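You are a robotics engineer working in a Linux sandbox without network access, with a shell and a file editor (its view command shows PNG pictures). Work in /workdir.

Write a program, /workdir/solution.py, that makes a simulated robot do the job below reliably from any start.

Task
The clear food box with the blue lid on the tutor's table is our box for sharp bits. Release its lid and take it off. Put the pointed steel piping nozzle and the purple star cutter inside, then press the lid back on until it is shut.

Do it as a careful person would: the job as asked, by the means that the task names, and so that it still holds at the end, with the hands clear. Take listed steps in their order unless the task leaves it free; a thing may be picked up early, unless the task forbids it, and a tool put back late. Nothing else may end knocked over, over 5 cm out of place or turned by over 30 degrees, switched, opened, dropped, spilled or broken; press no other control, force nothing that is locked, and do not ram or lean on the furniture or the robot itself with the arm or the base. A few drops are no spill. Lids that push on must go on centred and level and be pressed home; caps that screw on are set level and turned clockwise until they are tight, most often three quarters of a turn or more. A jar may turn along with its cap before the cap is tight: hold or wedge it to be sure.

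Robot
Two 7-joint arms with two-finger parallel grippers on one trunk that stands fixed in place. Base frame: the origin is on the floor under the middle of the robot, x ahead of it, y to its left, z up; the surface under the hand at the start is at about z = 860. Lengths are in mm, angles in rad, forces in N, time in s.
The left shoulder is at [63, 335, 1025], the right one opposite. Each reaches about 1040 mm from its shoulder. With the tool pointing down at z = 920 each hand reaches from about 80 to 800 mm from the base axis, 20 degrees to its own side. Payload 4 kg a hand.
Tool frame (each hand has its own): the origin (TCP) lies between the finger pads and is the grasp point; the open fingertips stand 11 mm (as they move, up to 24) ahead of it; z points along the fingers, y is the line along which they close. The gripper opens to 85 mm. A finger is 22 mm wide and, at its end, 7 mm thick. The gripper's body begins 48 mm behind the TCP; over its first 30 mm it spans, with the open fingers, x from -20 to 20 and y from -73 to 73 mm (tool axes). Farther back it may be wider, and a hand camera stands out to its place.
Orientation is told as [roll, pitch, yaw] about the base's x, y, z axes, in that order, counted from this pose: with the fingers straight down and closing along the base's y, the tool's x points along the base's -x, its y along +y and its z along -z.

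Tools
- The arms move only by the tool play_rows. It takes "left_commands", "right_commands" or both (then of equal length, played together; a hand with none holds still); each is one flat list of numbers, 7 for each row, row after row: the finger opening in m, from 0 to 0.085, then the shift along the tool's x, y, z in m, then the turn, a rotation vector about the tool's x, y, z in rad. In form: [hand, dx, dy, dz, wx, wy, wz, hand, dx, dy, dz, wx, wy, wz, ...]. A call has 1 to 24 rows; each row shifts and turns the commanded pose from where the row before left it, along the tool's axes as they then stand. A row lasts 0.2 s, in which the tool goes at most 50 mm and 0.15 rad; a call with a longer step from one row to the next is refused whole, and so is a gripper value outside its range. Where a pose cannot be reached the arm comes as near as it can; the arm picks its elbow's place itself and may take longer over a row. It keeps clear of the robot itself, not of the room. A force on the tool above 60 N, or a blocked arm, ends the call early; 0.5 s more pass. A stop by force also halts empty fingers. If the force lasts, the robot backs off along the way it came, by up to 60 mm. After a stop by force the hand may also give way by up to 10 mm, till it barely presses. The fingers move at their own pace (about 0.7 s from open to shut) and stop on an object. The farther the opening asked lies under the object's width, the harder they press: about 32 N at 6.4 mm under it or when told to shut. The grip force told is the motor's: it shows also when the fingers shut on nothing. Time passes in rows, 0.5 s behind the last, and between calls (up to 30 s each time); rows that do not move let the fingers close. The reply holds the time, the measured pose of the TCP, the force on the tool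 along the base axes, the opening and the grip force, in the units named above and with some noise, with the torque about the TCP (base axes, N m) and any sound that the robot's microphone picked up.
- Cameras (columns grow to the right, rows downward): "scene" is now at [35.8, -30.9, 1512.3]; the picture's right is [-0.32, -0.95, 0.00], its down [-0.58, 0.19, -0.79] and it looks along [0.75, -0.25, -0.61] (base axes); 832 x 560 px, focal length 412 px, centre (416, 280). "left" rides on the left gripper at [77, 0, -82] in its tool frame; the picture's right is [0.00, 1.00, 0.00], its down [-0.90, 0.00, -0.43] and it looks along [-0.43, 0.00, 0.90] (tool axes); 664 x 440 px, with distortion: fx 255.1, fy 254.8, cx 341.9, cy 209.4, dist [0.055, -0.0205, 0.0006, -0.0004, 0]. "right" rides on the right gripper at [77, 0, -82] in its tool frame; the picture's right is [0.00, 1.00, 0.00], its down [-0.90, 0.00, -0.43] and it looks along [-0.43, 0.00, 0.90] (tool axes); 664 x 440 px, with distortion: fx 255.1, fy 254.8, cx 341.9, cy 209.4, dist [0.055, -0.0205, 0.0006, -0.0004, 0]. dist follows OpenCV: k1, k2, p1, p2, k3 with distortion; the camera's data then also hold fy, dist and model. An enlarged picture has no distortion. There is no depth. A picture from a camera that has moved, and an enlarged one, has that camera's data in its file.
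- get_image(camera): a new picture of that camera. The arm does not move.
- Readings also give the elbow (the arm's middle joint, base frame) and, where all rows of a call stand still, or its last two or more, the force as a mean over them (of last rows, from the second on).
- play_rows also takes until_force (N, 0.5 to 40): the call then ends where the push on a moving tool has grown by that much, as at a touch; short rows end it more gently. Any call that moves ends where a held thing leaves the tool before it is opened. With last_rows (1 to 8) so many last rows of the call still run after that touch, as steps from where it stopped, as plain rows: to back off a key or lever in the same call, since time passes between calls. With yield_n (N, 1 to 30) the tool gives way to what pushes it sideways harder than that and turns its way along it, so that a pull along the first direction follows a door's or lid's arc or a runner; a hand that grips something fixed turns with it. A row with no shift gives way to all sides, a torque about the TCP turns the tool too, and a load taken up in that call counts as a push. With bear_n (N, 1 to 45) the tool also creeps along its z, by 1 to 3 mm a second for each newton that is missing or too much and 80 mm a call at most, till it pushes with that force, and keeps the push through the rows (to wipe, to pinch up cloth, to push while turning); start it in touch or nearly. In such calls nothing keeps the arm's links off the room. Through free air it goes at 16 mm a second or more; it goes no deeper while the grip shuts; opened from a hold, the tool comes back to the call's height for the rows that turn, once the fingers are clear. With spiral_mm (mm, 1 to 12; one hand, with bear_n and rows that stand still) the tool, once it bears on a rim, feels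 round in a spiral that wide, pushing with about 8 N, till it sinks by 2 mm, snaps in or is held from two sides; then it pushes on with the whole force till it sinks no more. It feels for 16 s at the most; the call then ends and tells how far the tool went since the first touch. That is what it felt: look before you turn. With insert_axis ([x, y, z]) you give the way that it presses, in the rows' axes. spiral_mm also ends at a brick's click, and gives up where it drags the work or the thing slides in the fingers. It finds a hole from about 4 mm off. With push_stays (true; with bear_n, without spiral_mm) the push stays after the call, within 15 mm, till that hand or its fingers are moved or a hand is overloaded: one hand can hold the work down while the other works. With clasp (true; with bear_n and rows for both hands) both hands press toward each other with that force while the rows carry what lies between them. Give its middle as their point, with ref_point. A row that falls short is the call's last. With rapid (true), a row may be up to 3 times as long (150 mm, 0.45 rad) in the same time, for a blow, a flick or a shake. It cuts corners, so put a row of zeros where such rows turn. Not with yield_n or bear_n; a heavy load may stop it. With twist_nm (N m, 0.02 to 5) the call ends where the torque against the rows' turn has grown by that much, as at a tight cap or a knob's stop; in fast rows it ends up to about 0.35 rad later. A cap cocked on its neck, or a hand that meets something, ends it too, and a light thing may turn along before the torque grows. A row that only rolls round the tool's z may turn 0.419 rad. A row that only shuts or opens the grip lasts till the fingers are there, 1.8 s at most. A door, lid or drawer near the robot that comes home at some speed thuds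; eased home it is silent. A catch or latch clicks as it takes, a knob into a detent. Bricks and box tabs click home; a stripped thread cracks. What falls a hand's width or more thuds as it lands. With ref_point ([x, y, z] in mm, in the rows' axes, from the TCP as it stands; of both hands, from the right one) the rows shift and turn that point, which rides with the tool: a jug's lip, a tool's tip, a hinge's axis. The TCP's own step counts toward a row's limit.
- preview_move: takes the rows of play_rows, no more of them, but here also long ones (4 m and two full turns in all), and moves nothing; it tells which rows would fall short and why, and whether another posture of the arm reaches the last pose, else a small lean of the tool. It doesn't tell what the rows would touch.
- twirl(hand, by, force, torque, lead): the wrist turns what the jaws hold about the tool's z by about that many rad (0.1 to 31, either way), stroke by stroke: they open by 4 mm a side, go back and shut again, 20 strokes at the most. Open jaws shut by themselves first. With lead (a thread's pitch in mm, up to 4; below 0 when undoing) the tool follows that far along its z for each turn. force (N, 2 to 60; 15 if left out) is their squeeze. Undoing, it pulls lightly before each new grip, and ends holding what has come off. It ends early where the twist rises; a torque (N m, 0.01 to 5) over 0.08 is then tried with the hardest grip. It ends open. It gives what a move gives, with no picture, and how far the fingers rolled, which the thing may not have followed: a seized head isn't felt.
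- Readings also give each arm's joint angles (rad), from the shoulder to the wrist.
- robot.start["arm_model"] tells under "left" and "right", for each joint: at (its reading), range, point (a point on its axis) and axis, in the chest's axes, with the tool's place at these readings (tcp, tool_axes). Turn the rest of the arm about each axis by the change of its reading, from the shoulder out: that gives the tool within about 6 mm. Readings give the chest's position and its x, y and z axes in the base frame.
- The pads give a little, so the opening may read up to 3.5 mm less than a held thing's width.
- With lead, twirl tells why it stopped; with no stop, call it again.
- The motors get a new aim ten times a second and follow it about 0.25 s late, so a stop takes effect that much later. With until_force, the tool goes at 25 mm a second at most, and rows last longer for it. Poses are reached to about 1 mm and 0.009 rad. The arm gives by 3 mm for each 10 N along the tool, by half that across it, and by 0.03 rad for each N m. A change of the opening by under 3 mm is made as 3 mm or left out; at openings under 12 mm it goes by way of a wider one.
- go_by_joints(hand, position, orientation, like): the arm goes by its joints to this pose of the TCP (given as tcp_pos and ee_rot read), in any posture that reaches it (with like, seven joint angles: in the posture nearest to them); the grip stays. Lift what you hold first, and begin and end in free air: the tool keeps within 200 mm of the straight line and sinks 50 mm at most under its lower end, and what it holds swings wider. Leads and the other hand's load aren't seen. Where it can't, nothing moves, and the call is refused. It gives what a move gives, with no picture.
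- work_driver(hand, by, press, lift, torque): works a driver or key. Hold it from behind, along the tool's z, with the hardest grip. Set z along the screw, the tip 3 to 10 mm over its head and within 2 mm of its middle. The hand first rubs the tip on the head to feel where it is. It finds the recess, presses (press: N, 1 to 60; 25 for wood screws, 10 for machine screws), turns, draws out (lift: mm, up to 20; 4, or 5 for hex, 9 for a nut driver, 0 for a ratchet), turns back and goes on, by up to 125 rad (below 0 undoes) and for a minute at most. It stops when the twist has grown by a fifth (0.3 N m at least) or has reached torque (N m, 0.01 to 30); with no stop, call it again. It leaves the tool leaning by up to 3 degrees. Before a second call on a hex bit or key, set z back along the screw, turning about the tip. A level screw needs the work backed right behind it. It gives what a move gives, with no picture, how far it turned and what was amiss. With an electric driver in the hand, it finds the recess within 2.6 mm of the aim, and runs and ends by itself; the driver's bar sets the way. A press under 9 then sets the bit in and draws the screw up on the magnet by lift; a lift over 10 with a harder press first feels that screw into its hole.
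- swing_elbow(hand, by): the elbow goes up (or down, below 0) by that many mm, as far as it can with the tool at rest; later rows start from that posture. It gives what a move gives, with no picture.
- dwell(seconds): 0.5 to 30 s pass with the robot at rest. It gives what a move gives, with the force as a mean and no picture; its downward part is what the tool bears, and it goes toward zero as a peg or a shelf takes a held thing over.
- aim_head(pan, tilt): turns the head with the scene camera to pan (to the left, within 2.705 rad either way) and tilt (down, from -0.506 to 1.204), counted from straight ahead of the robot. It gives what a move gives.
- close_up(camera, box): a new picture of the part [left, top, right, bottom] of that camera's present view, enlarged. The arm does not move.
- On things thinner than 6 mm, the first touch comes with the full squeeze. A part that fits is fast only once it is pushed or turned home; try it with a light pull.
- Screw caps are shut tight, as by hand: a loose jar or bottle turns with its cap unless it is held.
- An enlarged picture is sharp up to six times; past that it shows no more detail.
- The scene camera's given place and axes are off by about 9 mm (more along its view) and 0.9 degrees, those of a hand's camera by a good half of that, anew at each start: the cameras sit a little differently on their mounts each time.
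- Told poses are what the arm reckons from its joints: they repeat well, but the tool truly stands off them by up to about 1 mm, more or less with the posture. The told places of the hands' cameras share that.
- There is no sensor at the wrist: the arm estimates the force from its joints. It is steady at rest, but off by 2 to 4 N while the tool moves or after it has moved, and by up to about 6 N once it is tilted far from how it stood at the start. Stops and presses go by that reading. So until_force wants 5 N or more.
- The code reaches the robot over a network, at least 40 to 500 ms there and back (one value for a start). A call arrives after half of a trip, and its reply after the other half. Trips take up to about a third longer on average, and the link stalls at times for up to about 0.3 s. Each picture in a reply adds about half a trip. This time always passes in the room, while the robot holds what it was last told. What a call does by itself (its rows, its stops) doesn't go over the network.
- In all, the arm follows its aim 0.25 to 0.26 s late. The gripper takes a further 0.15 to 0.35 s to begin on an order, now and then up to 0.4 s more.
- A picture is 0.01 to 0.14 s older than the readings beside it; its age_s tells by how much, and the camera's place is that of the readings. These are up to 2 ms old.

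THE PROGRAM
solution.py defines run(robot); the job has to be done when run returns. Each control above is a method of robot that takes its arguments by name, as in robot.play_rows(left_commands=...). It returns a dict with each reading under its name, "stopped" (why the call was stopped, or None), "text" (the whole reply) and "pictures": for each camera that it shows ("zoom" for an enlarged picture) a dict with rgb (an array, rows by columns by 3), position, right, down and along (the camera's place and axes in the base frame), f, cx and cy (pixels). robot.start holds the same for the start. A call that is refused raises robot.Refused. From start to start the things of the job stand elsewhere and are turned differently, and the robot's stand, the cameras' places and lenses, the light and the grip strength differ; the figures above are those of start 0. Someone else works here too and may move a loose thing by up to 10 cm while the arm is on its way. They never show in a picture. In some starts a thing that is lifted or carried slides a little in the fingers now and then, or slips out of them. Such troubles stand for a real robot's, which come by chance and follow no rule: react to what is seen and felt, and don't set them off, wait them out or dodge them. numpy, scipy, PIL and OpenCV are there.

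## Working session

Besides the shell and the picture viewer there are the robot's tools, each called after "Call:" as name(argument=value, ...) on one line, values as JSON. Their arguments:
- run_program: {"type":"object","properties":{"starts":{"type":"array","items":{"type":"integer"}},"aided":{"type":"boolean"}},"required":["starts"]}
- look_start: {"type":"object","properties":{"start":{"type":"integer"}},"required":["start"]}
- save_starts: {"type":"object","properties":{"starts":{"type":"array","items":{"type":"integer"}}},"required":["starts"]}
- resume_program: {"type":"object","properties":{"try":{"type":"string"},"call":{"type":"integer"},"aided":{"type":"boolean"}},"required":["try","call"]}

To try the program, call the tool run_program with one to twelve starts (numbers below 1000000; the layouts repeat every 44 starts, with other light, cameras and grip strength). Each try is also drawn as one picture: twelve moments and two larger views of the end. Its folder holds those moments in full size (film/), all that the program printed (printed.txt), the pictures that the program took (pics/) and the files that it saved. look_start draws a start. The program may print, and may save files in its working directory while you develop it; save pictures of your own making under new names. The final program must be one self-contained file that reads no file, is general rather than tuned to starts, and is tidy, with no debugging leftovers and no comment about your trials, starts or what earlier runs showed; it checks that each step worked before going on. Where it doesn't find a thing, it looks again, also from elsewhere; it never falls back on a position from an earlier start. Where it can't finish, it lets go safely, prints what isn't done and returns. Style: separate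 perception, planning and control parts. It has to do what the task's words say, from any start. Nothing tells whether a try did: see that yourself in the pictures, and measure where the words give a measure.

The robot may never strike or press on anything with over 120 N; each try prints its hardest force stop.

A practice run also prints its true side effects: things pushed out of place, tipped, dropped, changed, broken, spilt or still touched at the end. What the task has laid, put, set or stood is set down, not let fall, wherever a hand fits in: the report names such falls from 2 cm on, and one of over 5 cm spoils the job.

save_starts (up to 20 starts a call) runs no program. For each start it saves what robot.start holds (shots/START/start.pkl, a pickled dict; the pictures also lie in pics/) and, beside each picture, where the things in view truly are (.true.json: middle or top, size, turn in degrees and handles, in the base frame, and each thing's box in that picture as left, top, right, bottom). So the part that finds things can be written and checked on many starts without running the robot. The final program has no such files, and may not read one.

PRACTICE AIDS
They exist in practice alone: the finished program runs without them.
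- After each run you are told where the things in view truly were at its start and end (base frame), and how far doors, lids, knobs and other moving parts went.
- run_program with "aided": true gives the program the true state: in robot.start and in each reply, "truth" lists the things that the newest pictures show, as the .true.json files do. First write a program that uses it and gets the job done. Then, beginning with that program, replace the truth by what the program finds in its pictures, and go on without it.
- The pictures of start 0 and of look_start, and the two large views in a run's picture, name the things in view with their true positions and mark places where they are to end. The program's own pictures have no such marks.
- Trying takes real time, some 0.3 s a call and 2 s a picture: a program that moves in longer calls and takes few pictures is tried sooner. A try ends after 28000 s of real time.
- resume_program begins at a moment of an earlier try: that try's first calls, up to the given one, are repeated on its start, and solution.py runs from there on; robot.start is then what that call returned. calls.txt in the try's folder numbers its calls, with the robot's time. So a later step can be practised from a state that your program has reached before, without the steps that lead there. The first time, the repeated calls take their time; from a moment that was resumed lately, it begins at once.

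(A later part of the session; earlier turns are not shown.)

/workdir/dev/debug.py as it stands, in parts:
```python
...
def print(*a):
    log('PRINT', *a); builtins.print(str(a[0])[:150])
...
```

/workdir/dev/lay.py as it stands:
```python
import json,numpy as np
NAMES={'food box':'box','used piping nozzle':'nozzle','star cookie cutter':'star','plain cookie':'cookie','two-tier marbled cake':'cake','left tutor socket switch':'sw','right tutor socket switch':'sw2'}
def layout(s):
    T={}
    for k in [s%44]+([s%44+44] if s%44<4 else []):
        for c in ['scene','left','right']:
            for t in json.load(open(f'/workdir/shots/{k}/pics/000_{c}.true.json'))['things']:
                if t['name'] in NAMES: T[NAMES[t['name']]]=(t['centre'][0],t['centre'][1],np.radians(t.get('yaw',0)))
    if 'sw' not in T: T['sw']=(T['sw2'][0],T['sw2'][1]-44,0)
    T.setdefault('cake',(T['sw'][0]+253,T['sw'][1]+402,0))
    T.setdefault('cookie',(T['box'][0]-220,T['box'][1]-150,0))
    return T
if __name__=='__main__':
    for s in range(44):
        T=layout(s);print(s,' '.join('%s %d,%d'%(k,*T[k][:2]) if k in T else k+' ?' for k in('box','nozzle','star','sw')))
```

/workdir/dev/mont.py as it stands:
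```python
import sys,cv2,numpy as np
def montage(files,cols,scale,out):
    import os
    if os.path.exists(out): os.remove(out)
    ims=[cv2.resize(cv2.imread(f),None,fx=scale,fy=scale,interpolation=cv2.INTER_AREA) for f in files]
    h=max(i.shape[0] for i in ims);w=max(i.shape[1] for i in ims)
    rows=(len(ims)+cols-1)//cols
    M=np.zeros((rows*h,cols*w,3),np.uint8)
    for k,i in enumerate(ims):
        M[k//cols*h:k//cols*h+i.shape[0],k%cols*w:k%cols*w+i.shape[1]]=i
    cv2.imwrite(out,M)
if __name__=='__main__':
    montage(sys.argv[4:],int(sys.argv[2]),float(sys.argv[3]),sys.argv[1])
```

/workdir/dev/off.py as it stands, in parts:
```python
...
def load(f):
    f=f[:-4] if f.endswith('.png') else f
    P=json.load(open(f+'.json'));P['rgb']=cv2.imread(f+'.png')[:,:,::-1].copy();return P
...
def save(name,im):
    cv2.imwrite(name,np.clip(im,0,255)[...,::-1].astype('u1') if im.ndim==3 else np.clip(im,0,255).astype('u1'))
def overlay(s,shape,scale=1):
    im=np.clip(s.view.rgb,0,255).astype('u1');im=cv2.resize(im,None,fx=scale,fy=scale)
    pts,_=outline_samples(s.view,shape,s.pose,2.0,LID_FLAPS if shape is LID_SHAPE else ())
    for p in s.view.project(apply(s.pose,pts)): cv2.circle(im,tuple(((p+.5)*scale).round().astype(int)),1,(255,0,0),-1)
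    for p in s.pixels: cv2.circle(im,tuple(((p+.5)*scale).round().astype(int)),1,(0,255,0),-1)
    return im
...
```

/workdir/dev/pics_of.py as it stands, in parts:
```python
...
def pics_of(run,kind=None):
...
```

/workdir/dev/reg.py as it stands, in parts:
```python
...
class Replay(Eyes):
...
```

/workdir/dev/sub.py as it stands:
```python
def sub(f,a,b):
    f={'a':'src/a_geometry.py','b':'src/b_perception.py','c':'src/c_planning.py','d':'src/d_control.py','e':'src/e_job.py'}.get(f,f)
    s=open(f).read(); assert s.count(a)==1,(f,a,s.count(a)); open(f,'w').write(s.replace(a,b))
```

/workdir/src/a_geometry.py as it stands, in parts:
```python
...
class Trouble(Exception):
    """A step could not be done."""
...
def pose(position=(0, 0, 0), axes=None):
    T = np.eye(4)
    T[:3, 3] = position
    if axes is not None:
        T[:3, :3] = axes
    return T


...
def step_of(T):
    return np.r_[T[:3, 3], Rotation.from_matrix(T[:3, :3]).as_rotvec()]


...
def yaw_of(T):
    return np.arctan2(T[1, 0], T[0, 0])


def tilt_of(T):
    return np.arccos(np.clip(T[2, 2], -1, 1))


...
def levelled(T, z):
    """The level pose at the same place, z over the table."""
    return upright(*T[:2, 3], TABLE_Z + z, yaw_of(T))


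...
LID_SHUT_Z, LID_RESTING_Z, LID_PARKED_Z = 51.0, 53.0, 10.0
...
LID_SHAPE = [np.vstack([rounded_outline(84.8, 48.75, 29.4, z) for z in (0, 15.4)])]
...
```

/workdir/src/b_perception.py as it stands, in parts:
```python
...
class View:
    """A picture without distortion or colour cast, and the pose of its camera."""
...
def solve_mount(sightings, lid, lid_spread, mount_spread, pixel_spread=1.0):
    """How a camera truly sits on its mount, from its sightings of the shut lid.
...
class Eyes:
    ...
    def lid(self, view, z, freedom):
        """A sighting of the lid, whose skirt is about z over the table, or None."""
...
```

```bash
cd /workdir; cat > /tmp/t1.py <<'E'
from off import *
from pics_of import *
from reg import Replay
import itertools
ims=[]
for run,hand in [('runs/056_start88888','right'),('runs/046_start110','left'),('runs/046_start110','right'),('runs/039_start91','left'),('runs/039_start91','right'),('runs/051_start121','left'),('runs/051_start121','right')]:
    L=[x for x in pics_of(run,'lid') if x[0]['camera']==hand][:4]; S=[]
    for m,w,z in L:
        e=Replay(m,z); v=View(m['camera'],load(w),m['mount'],e.scene.table)
        s=e.lid(v,*m['args']); S.append(s); print('   ',round(s.support,2),s.pose[:3,3],np.degrees([yaw_of(s.pose),tilt_of(s.pose)]))
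    for c in [(0,1,2,3),*itertools.combinations(range(4),3)]:
        r=solve_mount([S[i] for i in c],levelled(S[-1].pose,LID_SHUT_Z),[30, 30, 0.2], [6, 6, 8] + [0.01] * 3)
        print(run,hand,c,step_of(r[0])*[1,1,1,1e3,1e3,1e3],r[1][:2,3],round(np.degrees(yaw_of(r[1])),1),round(r[2],2),m['truth']['lid'][:2])
        if len(c)==4 and r[2]>1.2 and '110' in run: ims=[overlay(s,LID_SHAPE) for s in S]
if ims: save('/tmp/m.png',np.vstack([np.hstack(ims[:2]),np.hstack(ims[2:4])]))
E
./py /tmp/t1.py
```

```text
    1.0 [678.67 131.68 924.57] [90.17  0.38]
    1.0 [675.7  121.75 922.44] [90.22  0.69]
    0.99 [676.22 121.77 921.93] [90.25  0.49]
    0.76 [677.64 132.93 921.47] [90.11  7.58]
runs/056_start88888 right (0, 1, 2, 3) [-4.32  1.69 12.55  9.68  4.91 55.12] [679.54 129.05] 87.2 2.97 ([680.0, 126.0, 919.0], 90.0)
runs/056_start88888 right (0, 1, 2) [-3.33 -1.63 13.41 -2.86 -0.75 11.8 ] [680.07 128.97] 89.6 0.55 ([680.0, 126.0, 919.0], 90.0)
runs/056_start88888 right (0, 1, 3) [-7.33  2.83 12.27 11.57 16.74 54.49] [678.54 128.73] 87.5 3.66 ([680.0, 126.0, 919.0], 90.0)
runs/056_start88888 right (0, 2, 3) [-4.68  1.62 12.32 10.78  9.36 54.81] [680.1  129.46] 87.3 3.39 ([680.0, 126.0, 919.0], 90.0)
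runs/056_start88888 right (1, 2, 3) [-3.91  3.2  11.97 15.14  6.17 76.72] [678.73 128.59] 86.1 2.41 ([680.0, 126.0, 919.0], 90.0)
    1.0 [576.81  31.77 914.99] [90.44  0.57]
    1.0 [576.62  29.39 914.88] [90.27  0.74]
    1.0 [576.4   29.61 914.82] [90.24  0.57]
    1.0 [577.21  31.45 914.98] [90.4   0.31]
runs/046_start110 left (0, 1, 2, 3) [-0.57 -1.64  3.95 -5.02  1.4  11.31] [577.31  30.51] 89.8 0.32 ([578.0, 30.0, 919.0], 90.0)
runs/046_start110 left (0, 1, 2) [-0.66 -1.92  3.89 -5.97  2.2   9.59] [577.29  30.39] 89.9 0.3 ([578.0, 30.0, 919.0], 90.0)
runs/046_start110 left (0, 1, 3) [-0.86 -1.48  3.93 -4.24  2.21 10.45] [577.2   30.61] 89.9 0.32 ([578.0, 30.0, 919.0], 90.0)
runs/046_start110 left (0, 2, 3) [-0.61 -1.51  3.97 -4.19  2.06  8.87] [577.36  30.48] 89.9 0.29 ([578.0, 30.0, 919.0], 90.0)
runs/046_start110 left (1, 2, 3) [-0.52 -1.7   3.98 -5.81  1.03  9.77] [577.33  30.6 ] 89.8 0.25 ([578.0, 30.0, 919.0], 90.0)
    1.0 [580.33  31.63 911.58] [90.24  0.3 ]
    1.0 [580.43  23.6  911.79] [90.17  0.3 ]
    0.92 [579.81  23.28 907.81] [89.47  3.47]
    1.0 [580.61  32.19 911.68] [90.26  0.44]
runs/046_start110 right (0, 1, 2, 3) [ -3.82   7.16   1.54  10.62  16.3  -13.51] [577.2   28.29] 91.1 1.72 ([578.0, 30.0, 919.0], 90.0)
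runs/046_start110 right (0, 1, 2) [ -5.14   7.41   1.39  10.76  22.06 -11.05] [577.38  28.38] 91.0 1.72 ([578.0, 30.0, 919.0], 90.0)
runs/046_start110 right (0, 1, 3) [ 0.86  4.37  2.19  0.9  -5.    6.47] [578.35  27.85] 89.8 0.38 ([578.0, 30.0, 919.0], 90.0)
runs/046_start110 right (0, 2, 3) [ -4.74   8.58   1.28  17.3   19.37 -33.  ] [576.6   28.68] 92.2 1.73 ([578.0, 30.0, 919.0], 90.0)
runs/046_start110 right (1, 2, 3) [-4.63  7.78  1.27 12.04 21.66 -7.33] [576.89  28.19] 90.8 1.63 ([578.0, 30.0, 919.0], 90.0)
    0.95 [ 633.88 -151.7   905.96] [89.71  2.21]
    0.96 [ 633.44 -151.46  906.48] [90.61  1.35]
    0.96 [ 632.33 -152.59  908.32] [90.32  0.82]
    0.98 [ 634.09 -151.81  906.98] [89.88  0.93]
runs/039_start91 left (0, 1, 2, 3) [-3.24  5.13 -3.63 14.24 11.66 10.77] [ 631.92 -152.  ] 89.7 0.9 ([630.0, -152.0, 919.0], 90.0)
runs/039_start91 left (0, 1, 2) [-4.09  5.74 -3.4  17.23 11.88 18.52] [ 632.51 -151.79] 89.3 1.09 ([630.0, -152.0, 919.0], 90.0)
runs/039_start91 left (0, 1, 3) [-2.34  6.15 -3.97 17.71  9.92 -1.27] [ 632.15 -151.8 ] 90.4 0.89 ([630.0, -152.0, 919.0], 90.0)
runs/039_start91 left (0, 2, 3) [-4.27  4.05 -3.3  10.14 16.3  20.85] [ 631.98 -152.23] 89.2 0.89 ([630.0, -152.0, 919.0], 90.0)
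runs/039_start91 left (1, 2, 3) [-2.01  4.32 -3.46 11.72  7.4   2.91] [ 631.78 -152.09] 90.1 0.66 ([630.0, -152.0, 919.0], 90.0)
    1.0 [ 629.   -154.61  915.69] [89.68  0.19]
    1.0 [ 623.49 -147.72  914.35] [89.82  0.61]
    1.0 [ 624.4  -148.14  914.9 ] [89.78  0.72]
    1.0 [ 629.5  -154.11  915.4 ] [89.6   0.19]
runs/039_start91 right (0, 1, 2, 3) [-3.21 -3.73  2.76  7.02  1.93 -8.25] [ 629.47 -150.01] 90.2 0.51 ([630.0, -152.0, 919.0], 90.0)
runs/039_start91 right (0, 1, 2) [-2.91 -3.73  2.84  7.45  0.95 -7.83] [ 629.35 -150.04] 90.2 0.45 ([630.0, -152.0, 919.0], 90.0)
runs/039_start91 right (0, 1, 3) [-3.43 -3.86  2.59  5.81  1.65 -4.51] [ 629.25 -149.85] 90.0 0.34 ([630.0, -152.0, 919.0], 90.0)
runs/039_start91 right (0, 2, 3) [-3.17 -3.8   2.8   6.47  2.55 -6.17] [ 629.61 -150.11] 90.1 0.42 ([630.0, -152.0, 919.0], 90.0)
runs/039_start91 right (1, 2, 3) [-3.06 -3.67  2.77  7.68  0.84 -7.93] [ 629.55 -150.02] 90.1 0.52 ([630.0, -152.0, 919.0], 90.0)
    1.0 [ 634.12 -220.72  912.02] [90.39  0.21]
    0.89 [ 629.83 -226.59  910.76] [90.78  2.09]
    1.0 [ 629.82 -226.57  910.87] [90.52  0.47]
    1.0 [ 634.63 -220.59  911.62] [90.4   0.36]
runs/051_start121 left (0, 1, 2, 3) [ 0.69  4.47  1.35  3.32 -6.98 -3.3 ] [ 630.97 -222.28] 90.6 0.78 ([630.0, -222.0, 919.0], 90.0)
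runs/051_start121 left (0, 1, 2) [ 1.27  4.54  1.25  2.82 -8.92 -5.17] [ 630.75 -222.22] 90.7 0.81 ([630.0, -222.0, 919.0], 90.0)
runs/051_start121 left (0, 1, 3) [ 1.17  4.25  1.5   4.12 -7.27 -6.26] [ 631.41 -222.5 ] 90.8 1.13 ([630.0, -222.0, 919.0], 90.0)
runs/051_start121 left (0, 2, 3) [-0.02  4.28  1.46  2.3  -4.06 -0.03] [ 630.77 -222.18] 90.4 0.48 ([630.0, -222.0, 919.0], 90.0)
runs/051_start121 left (1, 2, 3) [ 0.93  4.67  1.24  3.93 -8.98 -3.46] [ 631.1  -222.39] 90.6 0.64 ([630.0, -222.0, 919.0], 90.0)
    1.0 [ 633.28 -216.4   913.52] [90.04  0.38]
    1.0 [ 631.09 -226.57  913.12] [89.88  0.47]
    1.0 [ 630.88 -226.13  912.84] [89.86  0.36]
    1.0 [ 633.61 -216.53  913.79] [90.04  0.3 ]
runs/051_start121 right (0, 1, 2, 3) [-1.8   3.    3.8  -5.78  1.27  2.36] [ 630.31 -220.72] 89.9 0.27 ([630.0, -222.0, 919.0], 90.0)
runs/051_start121 right (0, 1, 2) [-1.68  2.78  3.7  -6.35  1.5   1.71] [ 630.24 -220.94] 89.9 0.17 ([630.0, -222.0, 919.0], 90.0)
runs/051_start121 right (0, 1, 3) [-1.83  3.05  3.83 -5.65  1.33  2.45] [ 630.27 -220.75] 89.9 0.29 ([630.0, -222.0, 919.0], 90.0)
runs/051_start121 right (0, 2, 3) [-1.87  3.08  3.77 -5.23  1.81  1.16] [ 630.33 -220.68] 89.9 0.28 ([630.0, -222.0, 919.0], 90.0)
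runs/051_start121 right (1, 2, 3) [-1.76  3.    3.89 -6.    0.58  2.15] [ 630.36 -220.59] 89.9 0.17 ([630.0, -222.0, 919.0], 90.0)
```

```bash
cd /workdir; head -30 src/a_geometry.py; cat > /tmp/e1.py <<'E'
from sub import sub
sub('b','''        """Set a hand's camera right, and with it the lid's pose, from several sightings of the shut lid."""
        if None in sightings:
            raise Trouble(f'the {hand} hand does not see the lid')
        guess = levelled(sightings[-1].pose, LID_SHUT_Z)
        mount, lid, misfit = solve_mount(sightings, guess, [30, 30, 0.2], [6, 6, 8] + [0.01] * 3)
        if misfit > 3:
''','''        """Set a hand's camera right, and with it the lid's pose, from several sightings of the shut lid.

        One sighting that does not agree with the others is left out.
        """
        if None in sightings:
            raise Trouble(f'the {hand} hand does not see the lid')
        solve = partial(solve_mount, lid=levelled(sightings[-1].pose, LID_SHUT_Z),
                        lid_spread=[30, 30, 0.2], mount_spread=[6, 6, 8] + [0.01] * 3)
        mount, lid, misfit = solve(sightings)
        if misfit > 0.8:
            mount, lid, misfit = min(map(solve, combinations(sightings, len(sightings) - 1)),
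                                     key=lambda solution: solution[2])
        if misfit > 2:
''')
E
./py /tmp/e1.py; sed -n '/hook_lid/,$p' runs/056_start456789/log.txt | cut -c1-230
```

```text
"""Open the clear food box, put the piping nozzle and the star cutter in, and shut it again.

Lengths are in mm, angles in rad, and poses are 4 x 4 matrices in the base frame. The parts are:
geometry, perception, planning, control, and the job that ties them together.
"""
import itertools
import re
from dataclasses import dataclass, replace
from functools import partial

import cv2
import numpy as np
from scipy.optimize import least_squares
from scipy.spatial.transform import Rotation

# =====================================================================================
# Geometry
# =====================================================================================

HANDS = ('left', 'right')
SHARP_BITS = ('nozzle', 'star')
TABLE_Z = 860.0
UP = np.array([0.0, 0.0, 1.0])
FINGERS_DOWN = np.diag([-1.0, 1.0, -1.0])


class Trouble(Exception):
    """A step could not be done."""


 312.2 >> hook_lid #165
 314.1    #166 play l 3  [559.8, -128.0, 948.0] [-1.245, 0.007, 1.564] F [3.5, 3.2, -4.9] M [-0.11, -0.27, -0.29] gap 20.4  
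 315.1    #167 play l 1  [560.3, -128.7, 949.3] [-1.253, 0.016, 1.564] F [3.5, 2.8, -4.8] M [0.0, -0.26, -0.29] gap 20.4  
 318.5    #168 play l 13 {'until_force': 5.0} [561.0, -128.6, 930.2] [-1.243, 0.007, 1.564] F [4.0, 2.5, -5.0] M [0.05, -0.33, -0.07] gap 20.4  
 318.5 >> seat_lid left #168
 322.6    #169 play l 17  [582.1, -129.4, 937.8] [-0.986, 0.007, 1.569] F [0.0, 3.4, -1.6] M [0.05, -0.45, -0.25] gap 20.4  
 324.2    #170 play l 4 {'until_force': 5.0} [582.5, -129.5, 932.7] [-0.954, 0.019, 1.567] F [0.8, 1.3, 0.2] M [-0.42, -0.19, -0.06] gap 20.4  
 325.5    #171 play l 1  [581.5, -128.1, 929.6] [-0.947, 0.016, 1.565] F [3.5, 1.6, -2.6] M [-0.13, 0.1, 0.0] gap 29.2  
 327.7    #172 play l 7  [561.6, -127.9, 930.3] [-0.948, 0.016, 1.563] F [5.8, 2.4, -1.5] M [-0.08, 0.48, -0.16] gap 29.2  
 329.4    #173 play l 5  [500.5, -127.2, 974.8] [-0.948, 0.017, 1.563] F [4.5, 1.0, -3.4] M [-0.03, 0.08, -0.14] gap 29.2  
 332.7    #174 go_b l 0  [518.1, 398.0, 1234.6] [-0.674, 0.354, 2.932] F [3.6, -0.1, -4.9] M [0.64, 0.16, 0.44] gap 29.2  
 335.8    #175 go_b l 0  [357.3, 579.2, 1220.8] [0.0, 0.141, -2.445] F [3.9, 0.8, -1.3] M [0.01, 0.54, 0.06] gap 29.2  
 335.8 >> survey #175
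 335.8       fit lid [1.0, 1.0, 1.0]
 335.8  =  lid scene (628.8 -128.9 915.4 y-91.8 t6.2)  truth ([626.0, -128.0, 925.0], 88.0, 6, 329)
 335.8 >> press_lid #177
 339.0    #178 play r 1  [357.8, -579.1, 1221.3] [-0.005, 0.143, 2.443] F [1.5, -0.7, 0.1] M [0.2, 0.27, -0.16] gap 85.2  
 342.6    #179 go_b r 0  [618.8, -132.0, 1054.3] [0.0, 0.152, -2.793] F [1.1, -3.2, 0.0] M [0.4, 0.2, 0.07] gap 85.2  
 342.6  -  plan right cost 0.3 None [0.34, 0.59, -0.0, 1.03, -0.0, 1.37, 0.01] [0.33, 0.58, -0.02, 1.04, 0.01, 1.37, 0.0]
 342.6       fit lid [1.0, 1.0, 1.0]
 342.6  =  lid right (628.1 -128.3 916.1 y-91.6 t5.5)  truth ([626.0, -128.0, 925.0], 88.0, 6, 343)
 342.6 >> park_lid #181
 342.6 >> take_lid #181
 350.0    #182 go_b r 0  [357.5, -579.7, 1221.4] [-0.005, 0.141, 2.445] F [0.5, -0.4, -1.4] M [0.06, 0.1, -0.1] gap 84.8  
 353.4    #183 go_b l 0  [455.2, 419.3, 1300.5] [-0.744, 0.508, 2.997] F [2.4, 2.2, -3.3] M [0.12, 0.15, 0.15] gap 29.2  
 356.8    #184 go_b l 0  [482.6, -123.1, 966.1] [-1.064, 0.026, 1.546] F [5.8, 3.9, -4.3] M [-0.08, 0.04, -0.34] gap 29.2  
 356.8  -  plan left cost 1.8 (606.1 85.1 870.0 y-70.0 t0.0) [0.92, 0.74, -0.5, 1.74, 1.65, 1.24, -0.76] [0.94, 0.73, -0.46, 1.74, 1.64, 1.23, -0.76]
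 356.8       fit lid [0.81, 0.81, 0.81]
 356.8  =  lid left (626.1 -130.6 915.5 y-90.1 t4.8)  truth ([626.0, -128.0, 925.0], 88.0, 6, 357)
 359.8    #187 play l 5  [546.7, -130.5, 929.4] [-1.056, 0.007, 1.569] F [3.4, 2.9, -3.5] M [-0.01, -0.09, -0.11] gap 29.2  
 359.8       fit lid [0.74, 0.74, 0.74]
 359.8  =  lid left (625.8 -129.8 916.2 y-92.2 t5.2)  truth ([626.0, -128.0, 925.0], 88.0, 6, 360)
 361.5    #189 play l 1  [551.2, -126.2, 934.8] [-1.058, 0.018, 1.529] F [4.4, 3.4, -3.6] M [-0.18, -0.08, -0.32] gap 29.2  
 362.5    #190 play l 1  [552.2, -126.3, 933.6] [-1.058, 0.025, 1.536] F [4.2, 4.1, -3.0] M [-0.16, 0.04, -0.34] gap 29.2  
 363.8    #191 play l 3  [551.4, -127.4, 930.1] [-1.058, 0.025, 1.534] F [4.9, 3.9, -3.1] M [-0.25, 0.14, -0.26] gap 29.2  
 367.5    #192 play l 14  [571.2, -126.5, 931.6] [-1.058, 0.017, 1.529] F [4.1, 5.0, -3.9] M [-0.34, -0.13, -0.57] gap 29.2  
 368.9    #193 play l 1  [571.6, -127.0, 932.1] [-1.059, 0.016, 1.527] F [4.4, 4.5, -3.3] M [-0.32, -0.03, -0.44] gap 20.4  
 370.4    #194 play l 4  [570.2, -126.9, 932.1] [-1.243, 0.002, 1.53] F [4.6, 4.0, -3.6] M [-0.11, -0.1, -0.33] gap 20.4  
 371.6    #195 play l 2  [560.1, -127.0, 932.6] [-1.242, 0.003, 1.529] F [5.4, 4.0, -3.7] M [-0.06, -0.2, -0.4] gap 20.4  
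 373.5    #196 play l 6  [560.9, -127.1, 960.1] [-1.242, 0.004, 1.531] F [3.9, 2.5, -8.0] M [-0.01, -0.7, -0.31] gap 20.4  
 373.5 >> lay_lid_down left #196
 373.5  =  in hand [-1.2 -4.  -3.3 -7.6  1.3  0. ] (619.2 -128.3 953.3 y-92.0 t8.0) ([619.0, -128.0, 961.0], 90.0, 9, 374)
 375.3    #198 play l 1  [560.5, -126.8, 955.1] [-1.243, -0.002, 1.524] F [3.8, 2.9, -5.2] M [0.11, -0.38, -0.37] gap 20.4  
 378.5    #199 play l 12  [563.3, 47.8, 959.4] [-1.103, 0.019, 2.27] F [2.4, -0.4, -5.3] M [0.45, -0.34, 0.32] gap 20.4  
 381.0    #200 play l 13 {'until_force': 8.0} [563.3, 47.6, 927.9] [-1.105, 0.022, 2.269] F [3.2, 1.0, -1.6] M [0.23, -0.03, 0.22] gap 20.4 STOP stopped in row 9 (left hand): the force on the tool changed by as much as was asked; 
 382.4    #201 play l 7 {'until_force': 8.0} [563.4, 47.5, 927.7] [-1.108, 0.025, 2.271] F [3.7, 2.0, -0.7] M [0.31, 0.04, 0.27] gap 20.4 STOP stopped in row 3 (left hand): the force on the tool changed by as much as was asked; th
 383.6    #202 play l 2  [564.6, 49.7, 929.6] [-1.108, 0.025, 2.271] F [3.7, 0.8, -4.0] M [0.39, -0.11, 0.39] gap 28.8  
 385.8    #203 play l 7  [549.0, 36.1, 930.7] [-1.108, 0.025, 2.269] F [4.3, 2.4, -3.3] M [0.35, 0.18, 0.16] gap 28.8  
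 387.7    #204 play l 6  [497.3, -5.6, 964.8] [-1.103, 0.021, 2.267] F [2.8, 3.6, -4.7] M [0.35, -0.25, -0.12] gap 28.8  
 387.7 PRINT Not done: the lid is not shut.
 387.7 END cpu 45 calls 204
```

```bash
cd /workdir; sed -n 140,330p src/a_geometry.py; grep -n "def hooking" -A40 src/c_planning.py
```

```text
    poses[..., :3, :3] = poses[..., :3, :3] @ turned.reshape(len(starts), -1, 3, 3)
    poses[..., :3, 3] += (ends - starts)[:, None, :3, 3] * share
    return poses


def raised(poses, by):
    poses = np.array(poses)
    poses[..., 2, 3] += by
    return poses


def star_petals():
    spokes = np.arange(-3, 4)
    radius = (STAR_RADIUS - 0.9) * (1 - np.abs(spokes) / 6)
    angle = spokes * np.pi / 15
    flat = np.vstack([[0, 0], np.column_stack([radius * np.cos(angle), radius * np.sin(angle)])])
    petal = np.array([[x, y, z] for x, y in flat for z in (0, STAR_HEIGHT)])
    return [apply(turn(z=k * STAR_PITCH), petal) for k in range(5)]


# The things. Each has its origin under its middle; the lid's lies at its skirt's lower edge.
# A shape is a list of convex parts, each given by its corners.
TABLE_HALF = np.array([300.0, 500.0])
RIM_Z, BOX_FLOOR_Z = 61.0, 4.0
LID_SHUT_Z, LID_RESTING_Z, LID_PARKED_Z = 51.0, 53.0, 10.0
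LID_HALF_WIDTH, LID_DISH_Z = 49.0, 13.0
STAR_RADIUS, STAR_HEIGHT, STAR_PITCH = 27.2, 20.0, 2 * np.pi / 5
ICING_Z, LYING_ICING_X, LYING_ICING_Z = 24.5, 15.0, 9.0
FLANGE, FLANGE_WIDTH, FLANGE_Z = (81.0, 45.0, 25.6), 6.5, 59.5

LID_SHAPE = [np.vstack([rounded_outline(84.8, 48.75, 29.4, z) for z in (0, 15.4)])]
LID_FLAPS = [cuboid([side * 83.3, side * 86.3], [-25, 25], [-LID_PARKED_Z, 10]) for side in (1, -1)]
STAR_SHAPE = star_petals()
ON_TWO_TIPS = pose((0, -STAR_HEIGHT / 2, 22), [[0, 1, 0], [0, 0, 1], [1, 0, 0]])
TIPPED_STAR_SHAPE = [apply(ON_TWO_TIPS, petal) for petal in STAR_SHAPE]
CAKE_SHAPE = [np.vstack([rounded_outline(r, r, r, z) for z in (0, top)])
              for r, top in [(122, 12), (100, 185), (68, 262)]]


@dataclass
class Scene:
    """What is known of the table: the poses of the things, None while one is not found.

    tipped names the nozzle if it lies on its side, and the star if it stands on two of its tips.
    boxed names the sharp bits that are in the box.
    """
    table: np.ndarray = None
    box: np.ndarray = None
    lid: np.ndarray = None
    nozzle: np.ndarray = None
    star: np.ndarray = None
    cookie: np.ndarray = None
    cake: np.ndarray = None
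    tipped: frozenset = frozenset()
    boxed: frozenset = frozenset()

    def slide(self, name, way):
        """Shift the lid or the box, with all that goes along."""
        for thing in moving_with(self, name):
            setattr(self, thing, shift(*way) @ getattr(self, thing))


def over_box(scene, T, margin=0.0):
    """Whether a thing's origin lies within the box's opening, seen from above."""
    return rounded_distance(apply(inverse(scene.box), T[:3, 3]), 75, 39, 20) < margin


def lid_is_parked(scene):
    return scene.lid[2, 3] < TABLE_Z + LID_PARKED_Z + 20 and tilt_of(scene.lid) < 0.14


def lid_leans(scene):
    """Whether the lid stands on the table and leans against the box."""
    return tilt_of(scene.lid) > 0.14 and over_box(scene, scene.lid, 60) and not over_box(scene, scene.lid)


def over_lid(scene, T, margin=0.0):
    """Whether a thing's origin lies within the outline of the lid, which is off the box."""
    outside = rounded_distance(apply(inverse(scene.lid), T[:3, 3]), 85, 49, 29)
    return outside < margin and not over_box(scene, scene.lid)


def lid_covers(scene, name):
    """Whether the lid has come to lie on the table where a sharp bit was last seen."""
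    bit = getattr(scene, name) if name in SHARP_BITS else None
    return bit is not None and bit[2, 3] < TABLE_Z + LID_PARKED_Z and over_lid(scene, bit, 10)


def moving_with(scene, name):
    """The things that go along when the lid or the box slides over the table."""
    if name == 'lid':
        return ['lid']
    known = [thing for thing in ('box', 'lid', *SHARP_BITS) if getattr(scene, thing) is not None]
    return [thing for thing in known if over_box(scene, getattr(scene, thing))]


def lid_is_seated(lid, most_tilt=0.06):
    """Whether the lid's skirt is down over the rim all round."""
    return tilt_of(lid) < most_tilt and abs(lid[2, 3] - TABLE_Z - LID_SHUT_Z) < 7
579:def hooking(seat):
580-    """The lid's way onto the box: over it, near edge down, pushed snug, half down, level, seated.
581-
582-    The lid has next to no play. It keeps pushing the box a little, which centres the box under it.
583-    """
584-    return hinged(seat, [(-8, 31, 0.27), (-8, 1.5, 0.27), (2, 1.5, 0.27), (3, 2, 0.14), (8, 2.5, 0),
585-                         (8.5, 0, -0.02)])
586-
587-
588-def under_skirt(lid, tool):
589-    """The pose in which the open jaws' lower finger lies under the skirt, as low as a table lets it."""
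590-    place = np.sign(apply(inverse(lid), tool[:3, 3])[1]) * (LID_HALF_WIDTH + 3.5)
591-    return pose(apply(lid, np.array([0, place, 20.5])), tool[:3, :3])
592-
593-
594-def spots_in_box(scene, name):
595-    """The nozzle goes to an end, which leaves the middle to the star and the wider grip on it."""
596-    if name == 'lid':
597-        rows = [(0, 0, LID_RESTING_Z, yaw, 0) for yaw in (0, np.pi)]
598-    elif name == 'star':
599-        rows = [(x, y, BOX_FLOOR_Z, side * np.pi / 2 + askew, 0) for x in (-24, -16, -12, -7, 0, 7, 12, 16, 24)
600-                for y in (-5, 0, 5) for side in (-1, 1) for askew in (-0.12, 0, 0.12)]
601-    else:
602-        rows = [(end * x, y, BOX_FLOOR_Z, quarter * np.pi / 2 + askew, abs(50 - x) / 8) for end in (-1, 1)
603-                for x in (30, 36, 41, 46, 50) for y in (-14, 0, 14) for quarter in range(4)
604-                for askew in (-0.35, 0, 0.35)]
605-    return np.array([scene.box @ upright(*row[:4]) for row in rows]), np.array([row[4] for row in rows], float)
606-
607-
608-def spots_on_table(scene, name, near=None, keep_free=None):
609-    """Free places for a thing; the nearer, and the more room they leave around others, the better."""
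610-    thing = getattr(scene, name)
611-    reach, z = (75, LID_PARKED_Z) if name == 'lid' else (28, 0.0)
612-    yaws = np.radians(range(-150, -29, 20) if name == 'lid' else range(0, 360, 45))
613-    places = apply(scene.table, plane_grid(TABLE_HALF - reach - 30, 35.0).reshape(-1, 3))
614-    others = obstacles(replace(scene, **{name: None}))
615-    rooms = {other: clearances([others[other]], places[:, None] + 10 * UP, reach)[0]
616-             for other in others if other not in ('table', 'walls')}
617-    costs = np.linalg.norm(places - (thing if near is None else near)[:3, 3], axis=1) / 200
618-    for other, room in rooms.items():
619-        wanted = {'star': 70, 'nozzle': 70, 'box': 45 if name == 'lid' else 80, 'cake': 60}.get(other, 15)
```

```bash
cd /workdir; sed -i 's/min(map(solve, combinations(sightings/min(map(solve, itertools.combinations(sightings/' src/b_perception.py; P=runs/056_start456789/pics; ls $P | grep png | tail -14 | tr '\n' ' '; ./py dev/mont.py /tmp/m.png 3 0.7 $(ls $P/*.png | tail -9); ls runs/056_start456789/film; grep -n "def unhooking" -B12 -A10 src/c_planning.py
```

```text
177_left.png 178_zoom.png 183_left.png 184_zoom.png 192_left.png 195_left.png 207_scene.png 208_zoom.png 211_right.png 212_zoom.png 217_left.png 218_zoom.png 220_left.png 229_left.png 00_0s.png
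01_21s.png
02_44s.png
03_71s.png
04_90s.png
05_116s.png
06_142s.png
07_178s.png
08_223s.png
09_265s.png
10_323s.png
11_388s.png
561-
562-
563-def lid_jaws_shift(tool):
564-    """The shift that keeps the lower finger in its place when the jaws open from the lid's edge."""
565-    return shift(y=np.sign(tool[2, 1]) * (LID_JAWS - 21) / 2)
566-
567-
568-def hinged(seat, stages):
569-    """Poses of the lid near a seat. Each stage: its gripped edge's y and z from there, and its tilt."""
570-    return np.array([seat @ shift(y=y - 46, z=z) @ turn(x=tilt) @ shift(y=46) for y, z, tilt in stages])
571-
572-
573:def unhooking(lid):
574-    """The lid's way off the box: far edge up, drawn back until the finger clears the rim, lifted."""
575-    seat = upright(*apply(lid, np.array([0, -46, 0])), yaw_of(lid)) @ shift(y=46)
576-    return hinged(seat, [(1.5, 3, 0.27), (-8, 3, 0.27), (-8, 31, 0.27)])
577-
578-
579-def hooking(seat):
580-    """The lid's way onto the box: over it, near edge down, pushed snug, half down, level, seated.
581-
582-    The lid has next to no play. It keeps pushing the box a little, which centres the box under it.
583-    """
```

View /tmp/m.png

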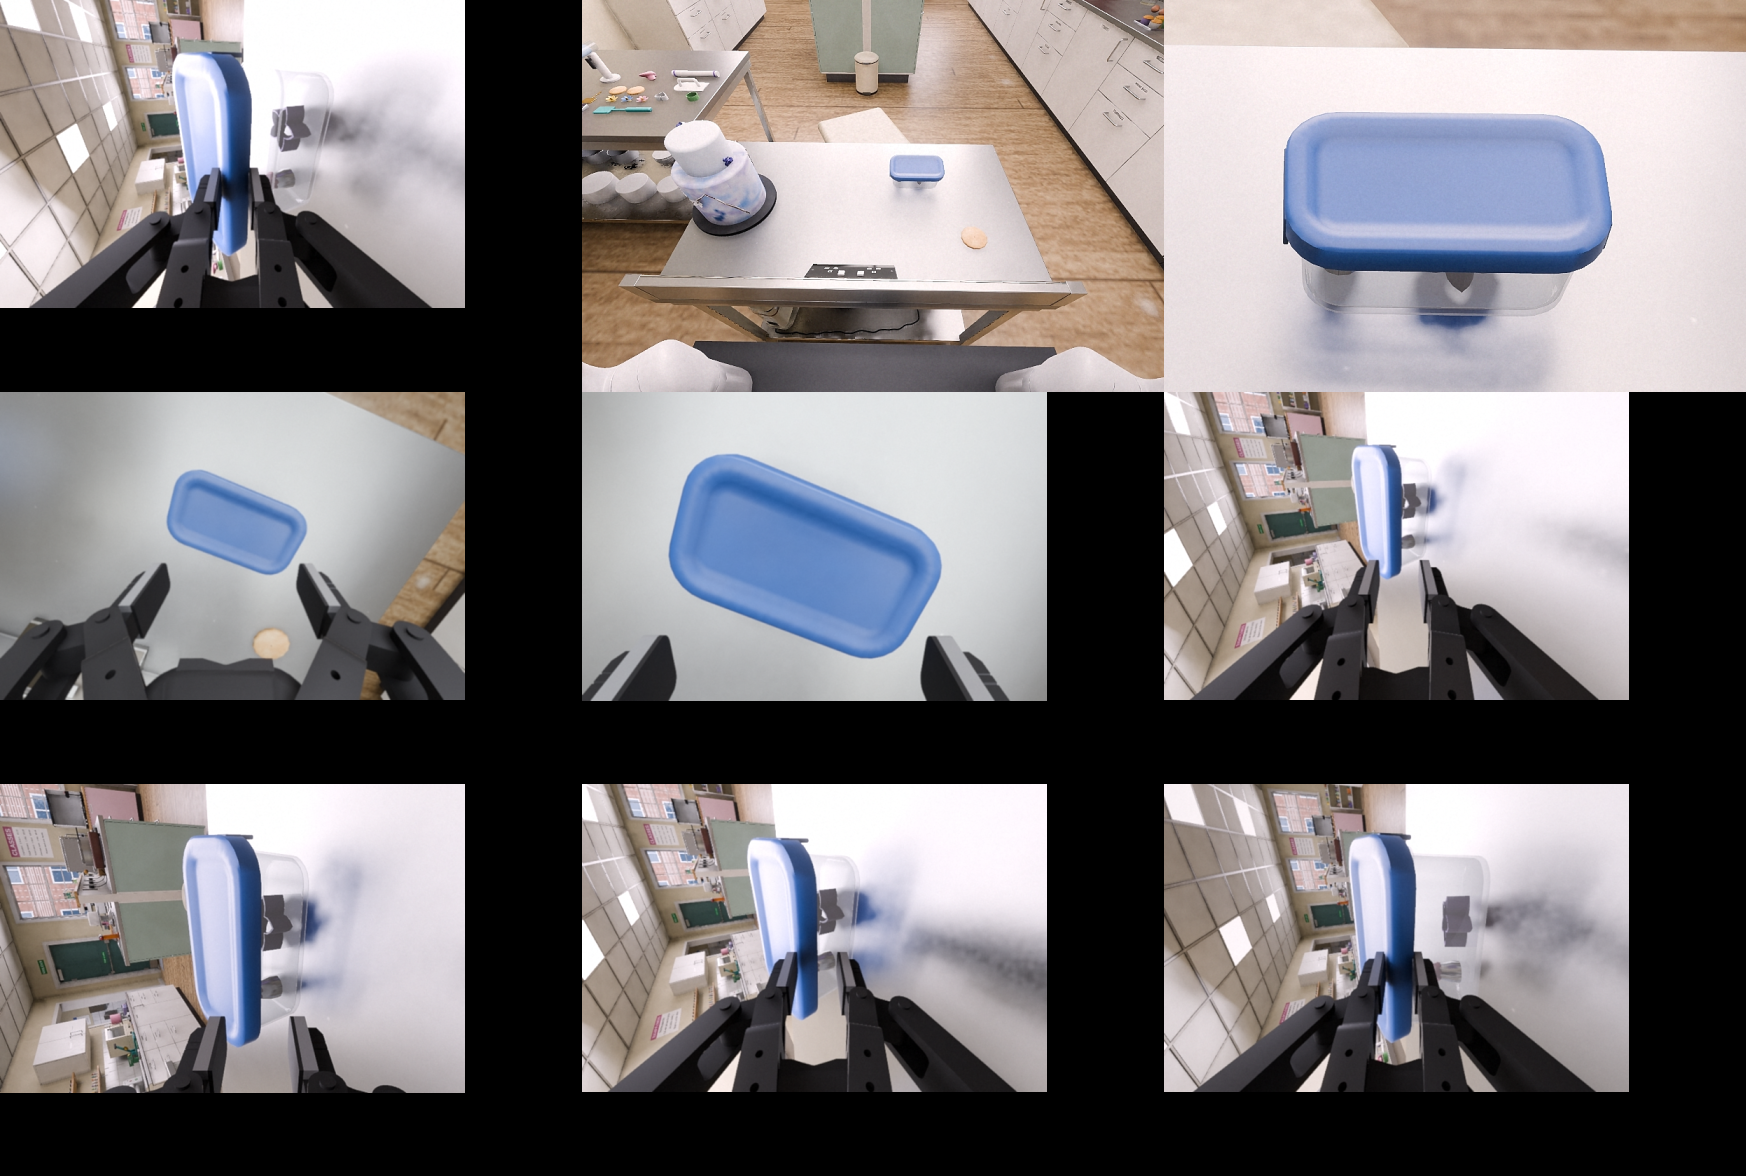

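```bash
cd /workdir; for f in runs/0{37,38,39,40,41,42,44,45,46,47,48,49,50,51,52,53,56}_*/log.txt; do echo -n "$(echo $f | cut -d/ -f2): "; sed -n '/>> hook_lid/,$p' $f | grep -E ">> (hook_lid|seat_lid|press_lid|park_lid|open_box)|=  lid scene|Trouble" | sed -E 's/.*>> ([a-z_]+).*/\1/; s/.*lid scene.* t([0-9.]+)\).*/t\1/; s/.*Trouble.*/TROUBLE/' | tr '\n' ' '; echo; done | grep -v ": hook_lid seat_lid t[0-2]\.[0-9] press_lid t0.0 $" | grep -v ": $"; ls -d runs/0{37,38,39,40,41,42,44,45,46,47,48,49,50,51,52,53,56}_* | wc -l; for r in runs/054* runs/055*; do echo "$r $(tail -1 $r/calls.txt) $(cat $r/printed.txt | head -3 | tr '\n' ' ')"; done
```

```text
037_start34: hook_lid TROUBLE t3.6 press_lid park_lid TROUBLE t3.6 press_lid park_lid TROUBLE t3.6 press_lid park_lid TROUBLE t3.6 press_lid park_lid TROUBLE t3.7 press_lid park_lid TROUBLE t3.6 press_lid park_lid TROUBLE t3.6 press_lid park_lid TROUBLE t3.6 press_lid park_lid TROUBLE t3.6 press_lid park_lid TROUBLE t3.7 press_lid park_lid TROUBLE 
039_start96: hook_lid seat_lid t4.4 press_lid park_lid t0.4 park_lid t9.1 park_lid t13.7 park_lid t12.9 park_lid t7.6 park_lid t7.6 park_lid t7.7 park_lid t8.1 park_lid 
041_start102: hook_lid seat_lid t3.7 press_lid t0.0 
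042_start110: hook_lid seat_lid t21.9 press_lid park_lid TROUBLE t21.9 press_lid park_lid TROUBLE t21.9 press_lid park_lid TROUBLE t22.0 press_lid park_lid TROUBLE t21.9 press_lid park_lid TROUBLE t21.9 press_lid park_lid TROUBLE t22.0 press_lid park_lid TROUBLE t21.9 press_lid park_lid TROUBLE 
046_start110: hook_lid seat_lid t5.4 press_lid park_lid t0.0 hook_lid seat_lid t2.9 press_lid t0.0 
048_start107: hook_lid seat_lid t7.6 press_lid park_lid t0.0 hook_lid seat_lid t0.4 press_lid t0.0 
051_start129: hook_lid seat_lid t3.0 press_lid t0.0 
052_start142: hook_lid seat_lid t3.2 press_lid t0.0 
056_start31022: hook_lid seat_lid t0.4 press_lid 
056_start456789: hook_lid seat_lid t6.2 press_lid park_lid 
90
runs/054_start1011 208 354.1 s close_up Done: both sharp bits are in the shut box. 
runs/054_start1025 199 373.3 s close_up Done: both sharp bits are in the shut box. 
runs/054_start1029 210 364.7 s close_up Done: both sharp bits are in the shut box. 
runs/054_start1033 192 349.7 s close_up Done: both sharp bits are in the shut box. 
runs/054_start1037 191 324.8 s close_up Done: both sharp bits are in the shut box. 
runs/054_start1041 203 408.6 s close_up Done: both sharp bits are in the shut box. 
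runs/054_start1045 241 430.2 s close_up Trouble: the right hand lost what it held. Trouble: the left hand lost what it held. Done: both sharp bits are in the shut box. 
runs/054_start1049 203 358.1 s close_up Done: both sharp bits are in the shut box. 
runs/054_start1053 222 393.2 s close_up Done: both sharp bits are in the shut box. 
runs/054_start1057 195 366.1 s close_up Done: both sharp bits are in the shut box. 
runs/054_start1061 197 320.8 s close_up Done: both sharp bits are in the shut box. 
runs/054_start1065 192 321.7 s close_up Done: both sharp bits are in the shut box. 
runs/055_start123456 195 341.5 s close_up Done: both sharp bits are in the shut box. 
runs/055_start20022 204 350.4 s close_up Done: both sharp bits are in the shut box. 
runs/055_start234567 212 403.8 s close_up Done: both sharp bits are in the shut box. 
runs/055_start31022 270 499.7 s close_up Done: both sharp bits are in the shut box. 
runs/055_start345678 192 311.8 s close_up Done: both sharp bits are in the shut box. 
runs/055_start45023 197 385.3 s close_up Done: both sharp bits are in the shut box. 
runs/055_start456789 213 409.0 s close_up Trouble: the right fingers shut to 0 mm instead of 52. Done: both sharp bits are in the shut box. 
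runs/055_start52020 194 315.9 s close_up Done: both sharp bits are in the shut box. 
runs/055_start60130 198 345.2 s close_up Done: both sharp bits are in the shut box. 
runs/055_start71111 199 431.1 s close_up Done: both sharp bits are in the shut box. 
runs/055_start88888 1076 2982.2 s play_rows Trouble: the nozzle does not stay in its place. Trouble: the nozzle does not stay in its place. Trouble: the nozzle does not stay in its place. 
runs/055_start93457 195 373.4 s close_up Done: both sharp bits are in the shut box. 
```

View /workdir/runs/056_start456789/film/10_323s.png

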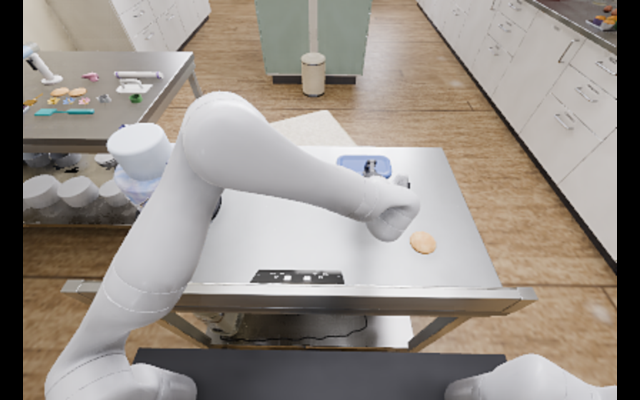

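```bash
cd /workdir; cat dev/state.py; cat src/d_control.py; sed -n 160,176p runs/056_start456789/calls.txt
```

```text
"""state.py run time: code that rebuilds the job's knowledge at that time, for resume_program"""
import pickle,sys,numpy as np
M=pickle.load(open('/workdir/runs/%s/meta.pkl'%sys.argv[1],'rb')); t=float(sys.argv[2])
m={x['camera']:x['mount'].tolist() for x in M}
S=[x for x in M if x['t']<=t+.1][-1]['scene']
print('''
def restored(robot, boxed=(), lid_shut=False, holding=None):
    job=Job(robot); job.tracker.unmeasured=[]; job.body.sounds=[] if lid_shut else ['pop']; job.scene.boxed=frozenset(boxed)
    job.eyes.mounts.update({k:np.array(v) for k,v in %r.items()})
    for k,v in %r.items(): setattr(job.scene,k,np.array(v))
    job.scene.tipped=%r
    for h in HANDS: job.body.openings[h]=0 if h==holding else round(job.body.gap(h))
    return job
'''%(m,{k:v.tolist() for k,v in S.items() if isinstance(v,np.ndarray)},S['tipped']))


# =====================================================================================
# Control
# =====================================================================================

BRISK, STEADY, SLOW, CREEPING = 30.0, 15.0, 5.0, 1.5  # mm in a row
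ROWS_IN_A_CALL = 24


def steps_between(start, goal, pace):
    distance, angle = apart(start, goal)
    count = int(max(distance / pace, angle / min(0.12, pace / 100))) + 1
    poses = stations(start[None], goal[None], count)[0]
    return [step_of(inverse(here) @ there) for here, there in zip(poses, poses[1:])]


class Body:
    """Moves the robot, and keeps its latest readings and what it has heard."""

    def __init__(self, robot):
        self.robot, self.readings = robot, dict(robot.start)
        self.openings = dict.fromkeys(HANDS, WIDE_OPEN)
        self.sounds = []

    def call(self, control, **arguments):
        try:
            reply = getattr(self.robot, control)(**arguments)
        except self.robot.Refused as refusal:
            raise Trouble(f'{control} was refused ({refusal})') from refusal
        self.readings.update(reply)
        self.sounds += re.findall(r'heard: (\w+)', reply['text'])
        return reply

    def tool(self, hand):
        axes = Rotation.from_euler('xyz', self.readings[hand + '_ee_rot']).as_matrix() @ FINGERS_DOWN
        return pose(self.readings[hand + '_tcp_pos'], axes)

    def posture(self, hand):
        return np.array(self.readings[hand + '_joint angles'], float)

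    def gap(self, hand):
        return self.readings[hand + '_finger_gap']

    def holds(self, hand):
        return self.openings[hand] == 0 and self.gap(hand) > 1

    def play(self, hand, steps, **options):
        """Play steps of the tool. Returns why they were stopped, if they were."""
        for first in range(0, len(steps), ROWS_IN_A_CALL):
            rows = [[self.openings[hand] / 1000, *(step[:3] / 1000), *step[3:]]
                    for step in steps[first:first + ROWS_IN_A_CALL]]
            reply = self.call('play_rows', **{hand + '_commands': np.ravel(rows).tolist()}, **options)
            if reply['stopped'] and 'left the tool' in reply['stopped']:
                self.openings[hand] = max(self.gap(hand), 15)
                raise Trouble(f'the {hand} hand lost what it held')
            if reply['stopped']:
                return reply['stopped']
        return None

    def move(self, hand, goal, pace=BRISK, exactly=False):
        """Go straight to a pose through free air."""
        for again in (False, True):
            stopped = self.play(hand, steps_between(self.tool(hand), goal, pace))
            if stopped:
                raise Trouble(f'the {hand} hand was stopped ({stopped})')
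            distance, angle = apart(self.tool(hand), goal)
            if distance < 10 and angle < 0.06 and (again or not exactly):
                return
        raise Trouble(f'the {hand} hand fell short of its pose')

    def trace(self, hand, poses, paces):
        """Go on from the pose last aimed at through further ones; a touch on the way shifts none of them."""
        stretches = map(steps_between, poses, poses[1:], paces)
        stopped = self.play(hand, list(itertools.chain(*stretches)))
        if stopped:
            raise Trouble(f'the {hand} hand was stopped ({stopped})')

    def feel(self, hand, goal, pace=CREEPING, force=5.0):
        """Go straight to a pose until something is touched. Returns whether something was.

        The force is only an estimate, so a touch counts once a second push gets no farther.
        """
        last = None
        while stopped := self.play(hand, steps_between(self.tool(hand), goal, pace), until_force=force):
            if 'blocked' in stopped or last is not None and apart(last, self.tool(hand))[0] < 2:
                return True
            last = self.tool(hand)
        return False

    def jaws(self, hand, opening, step=np.zeros(6)):
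        """Set the fingers' opening, and meanwhile make one small step."""
        if opening != self.openings[hand] or step.any():
            self.openings[hand] = opening
            self.play(hand, [step, np.zeros(6)] if step.any() else [step])

    def grip(self, hand, width, leeway):
        """Shut the fingers on something of a known width."""
        self.jaws(hand, 0)
        if abs(self.gap(hand) - width) > leeway:
            raise Trouble(f'the {hand} fingers shut to {self.gap(hand):.0f} mm instead of {width:.0f}')

    def swing(self, hand, tool, posture):
        """Go by the joints to a pose, in a given posture."""
        angles = Rotation.from_matrix(tool[:3, :3] @ FINGERS_DOWN).as_euler('xyz')
        reply = self.call('go_by_joints', hand=hand, position=tool[:3, 3].tolist(),
                          orientation=angles.tolist(), like=posture.tolist())
        if reply['stopped']:
            raise Trouble(f'the {hand} arm was stopped ({reply["stopped"]})')

    def press(self, hand, force):
        """Push straight down until the push has grown to a force."""
        tool = self.tool(hand)
        self.play(hand, steps_between(tool, raised(tool, -47), 2.0), until_force=force)

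    def drag(self, hand, way):
        """Go a level way while bearing down on what the fingertips touch."""
        tool = self.tool(hand)
        self.play(hand, [np.zeros(6)] * 3 + steps_between(tool, shift(*way) @ tool, 6.0), bear_n=10.0)
160 304.8 s play_rows
161 306.2 s play_rows
162 306.4 s get_image
163 308.4 s play_rows
164 312.2 s play_rows
165 312.6 s get_image
166 314.1 s play_rows
167 315.1 s play_rows
168 318.5 s play_rows
169 322.6 s play_rows
170 324.2 s play_rows
171 325.5 s play_rows
172 327.7 s play_rows
173 329.4 s play_rows
174 332.7 s go_by_joints
175 335.8 s go_by_joints
176 336.1 s get_image
```

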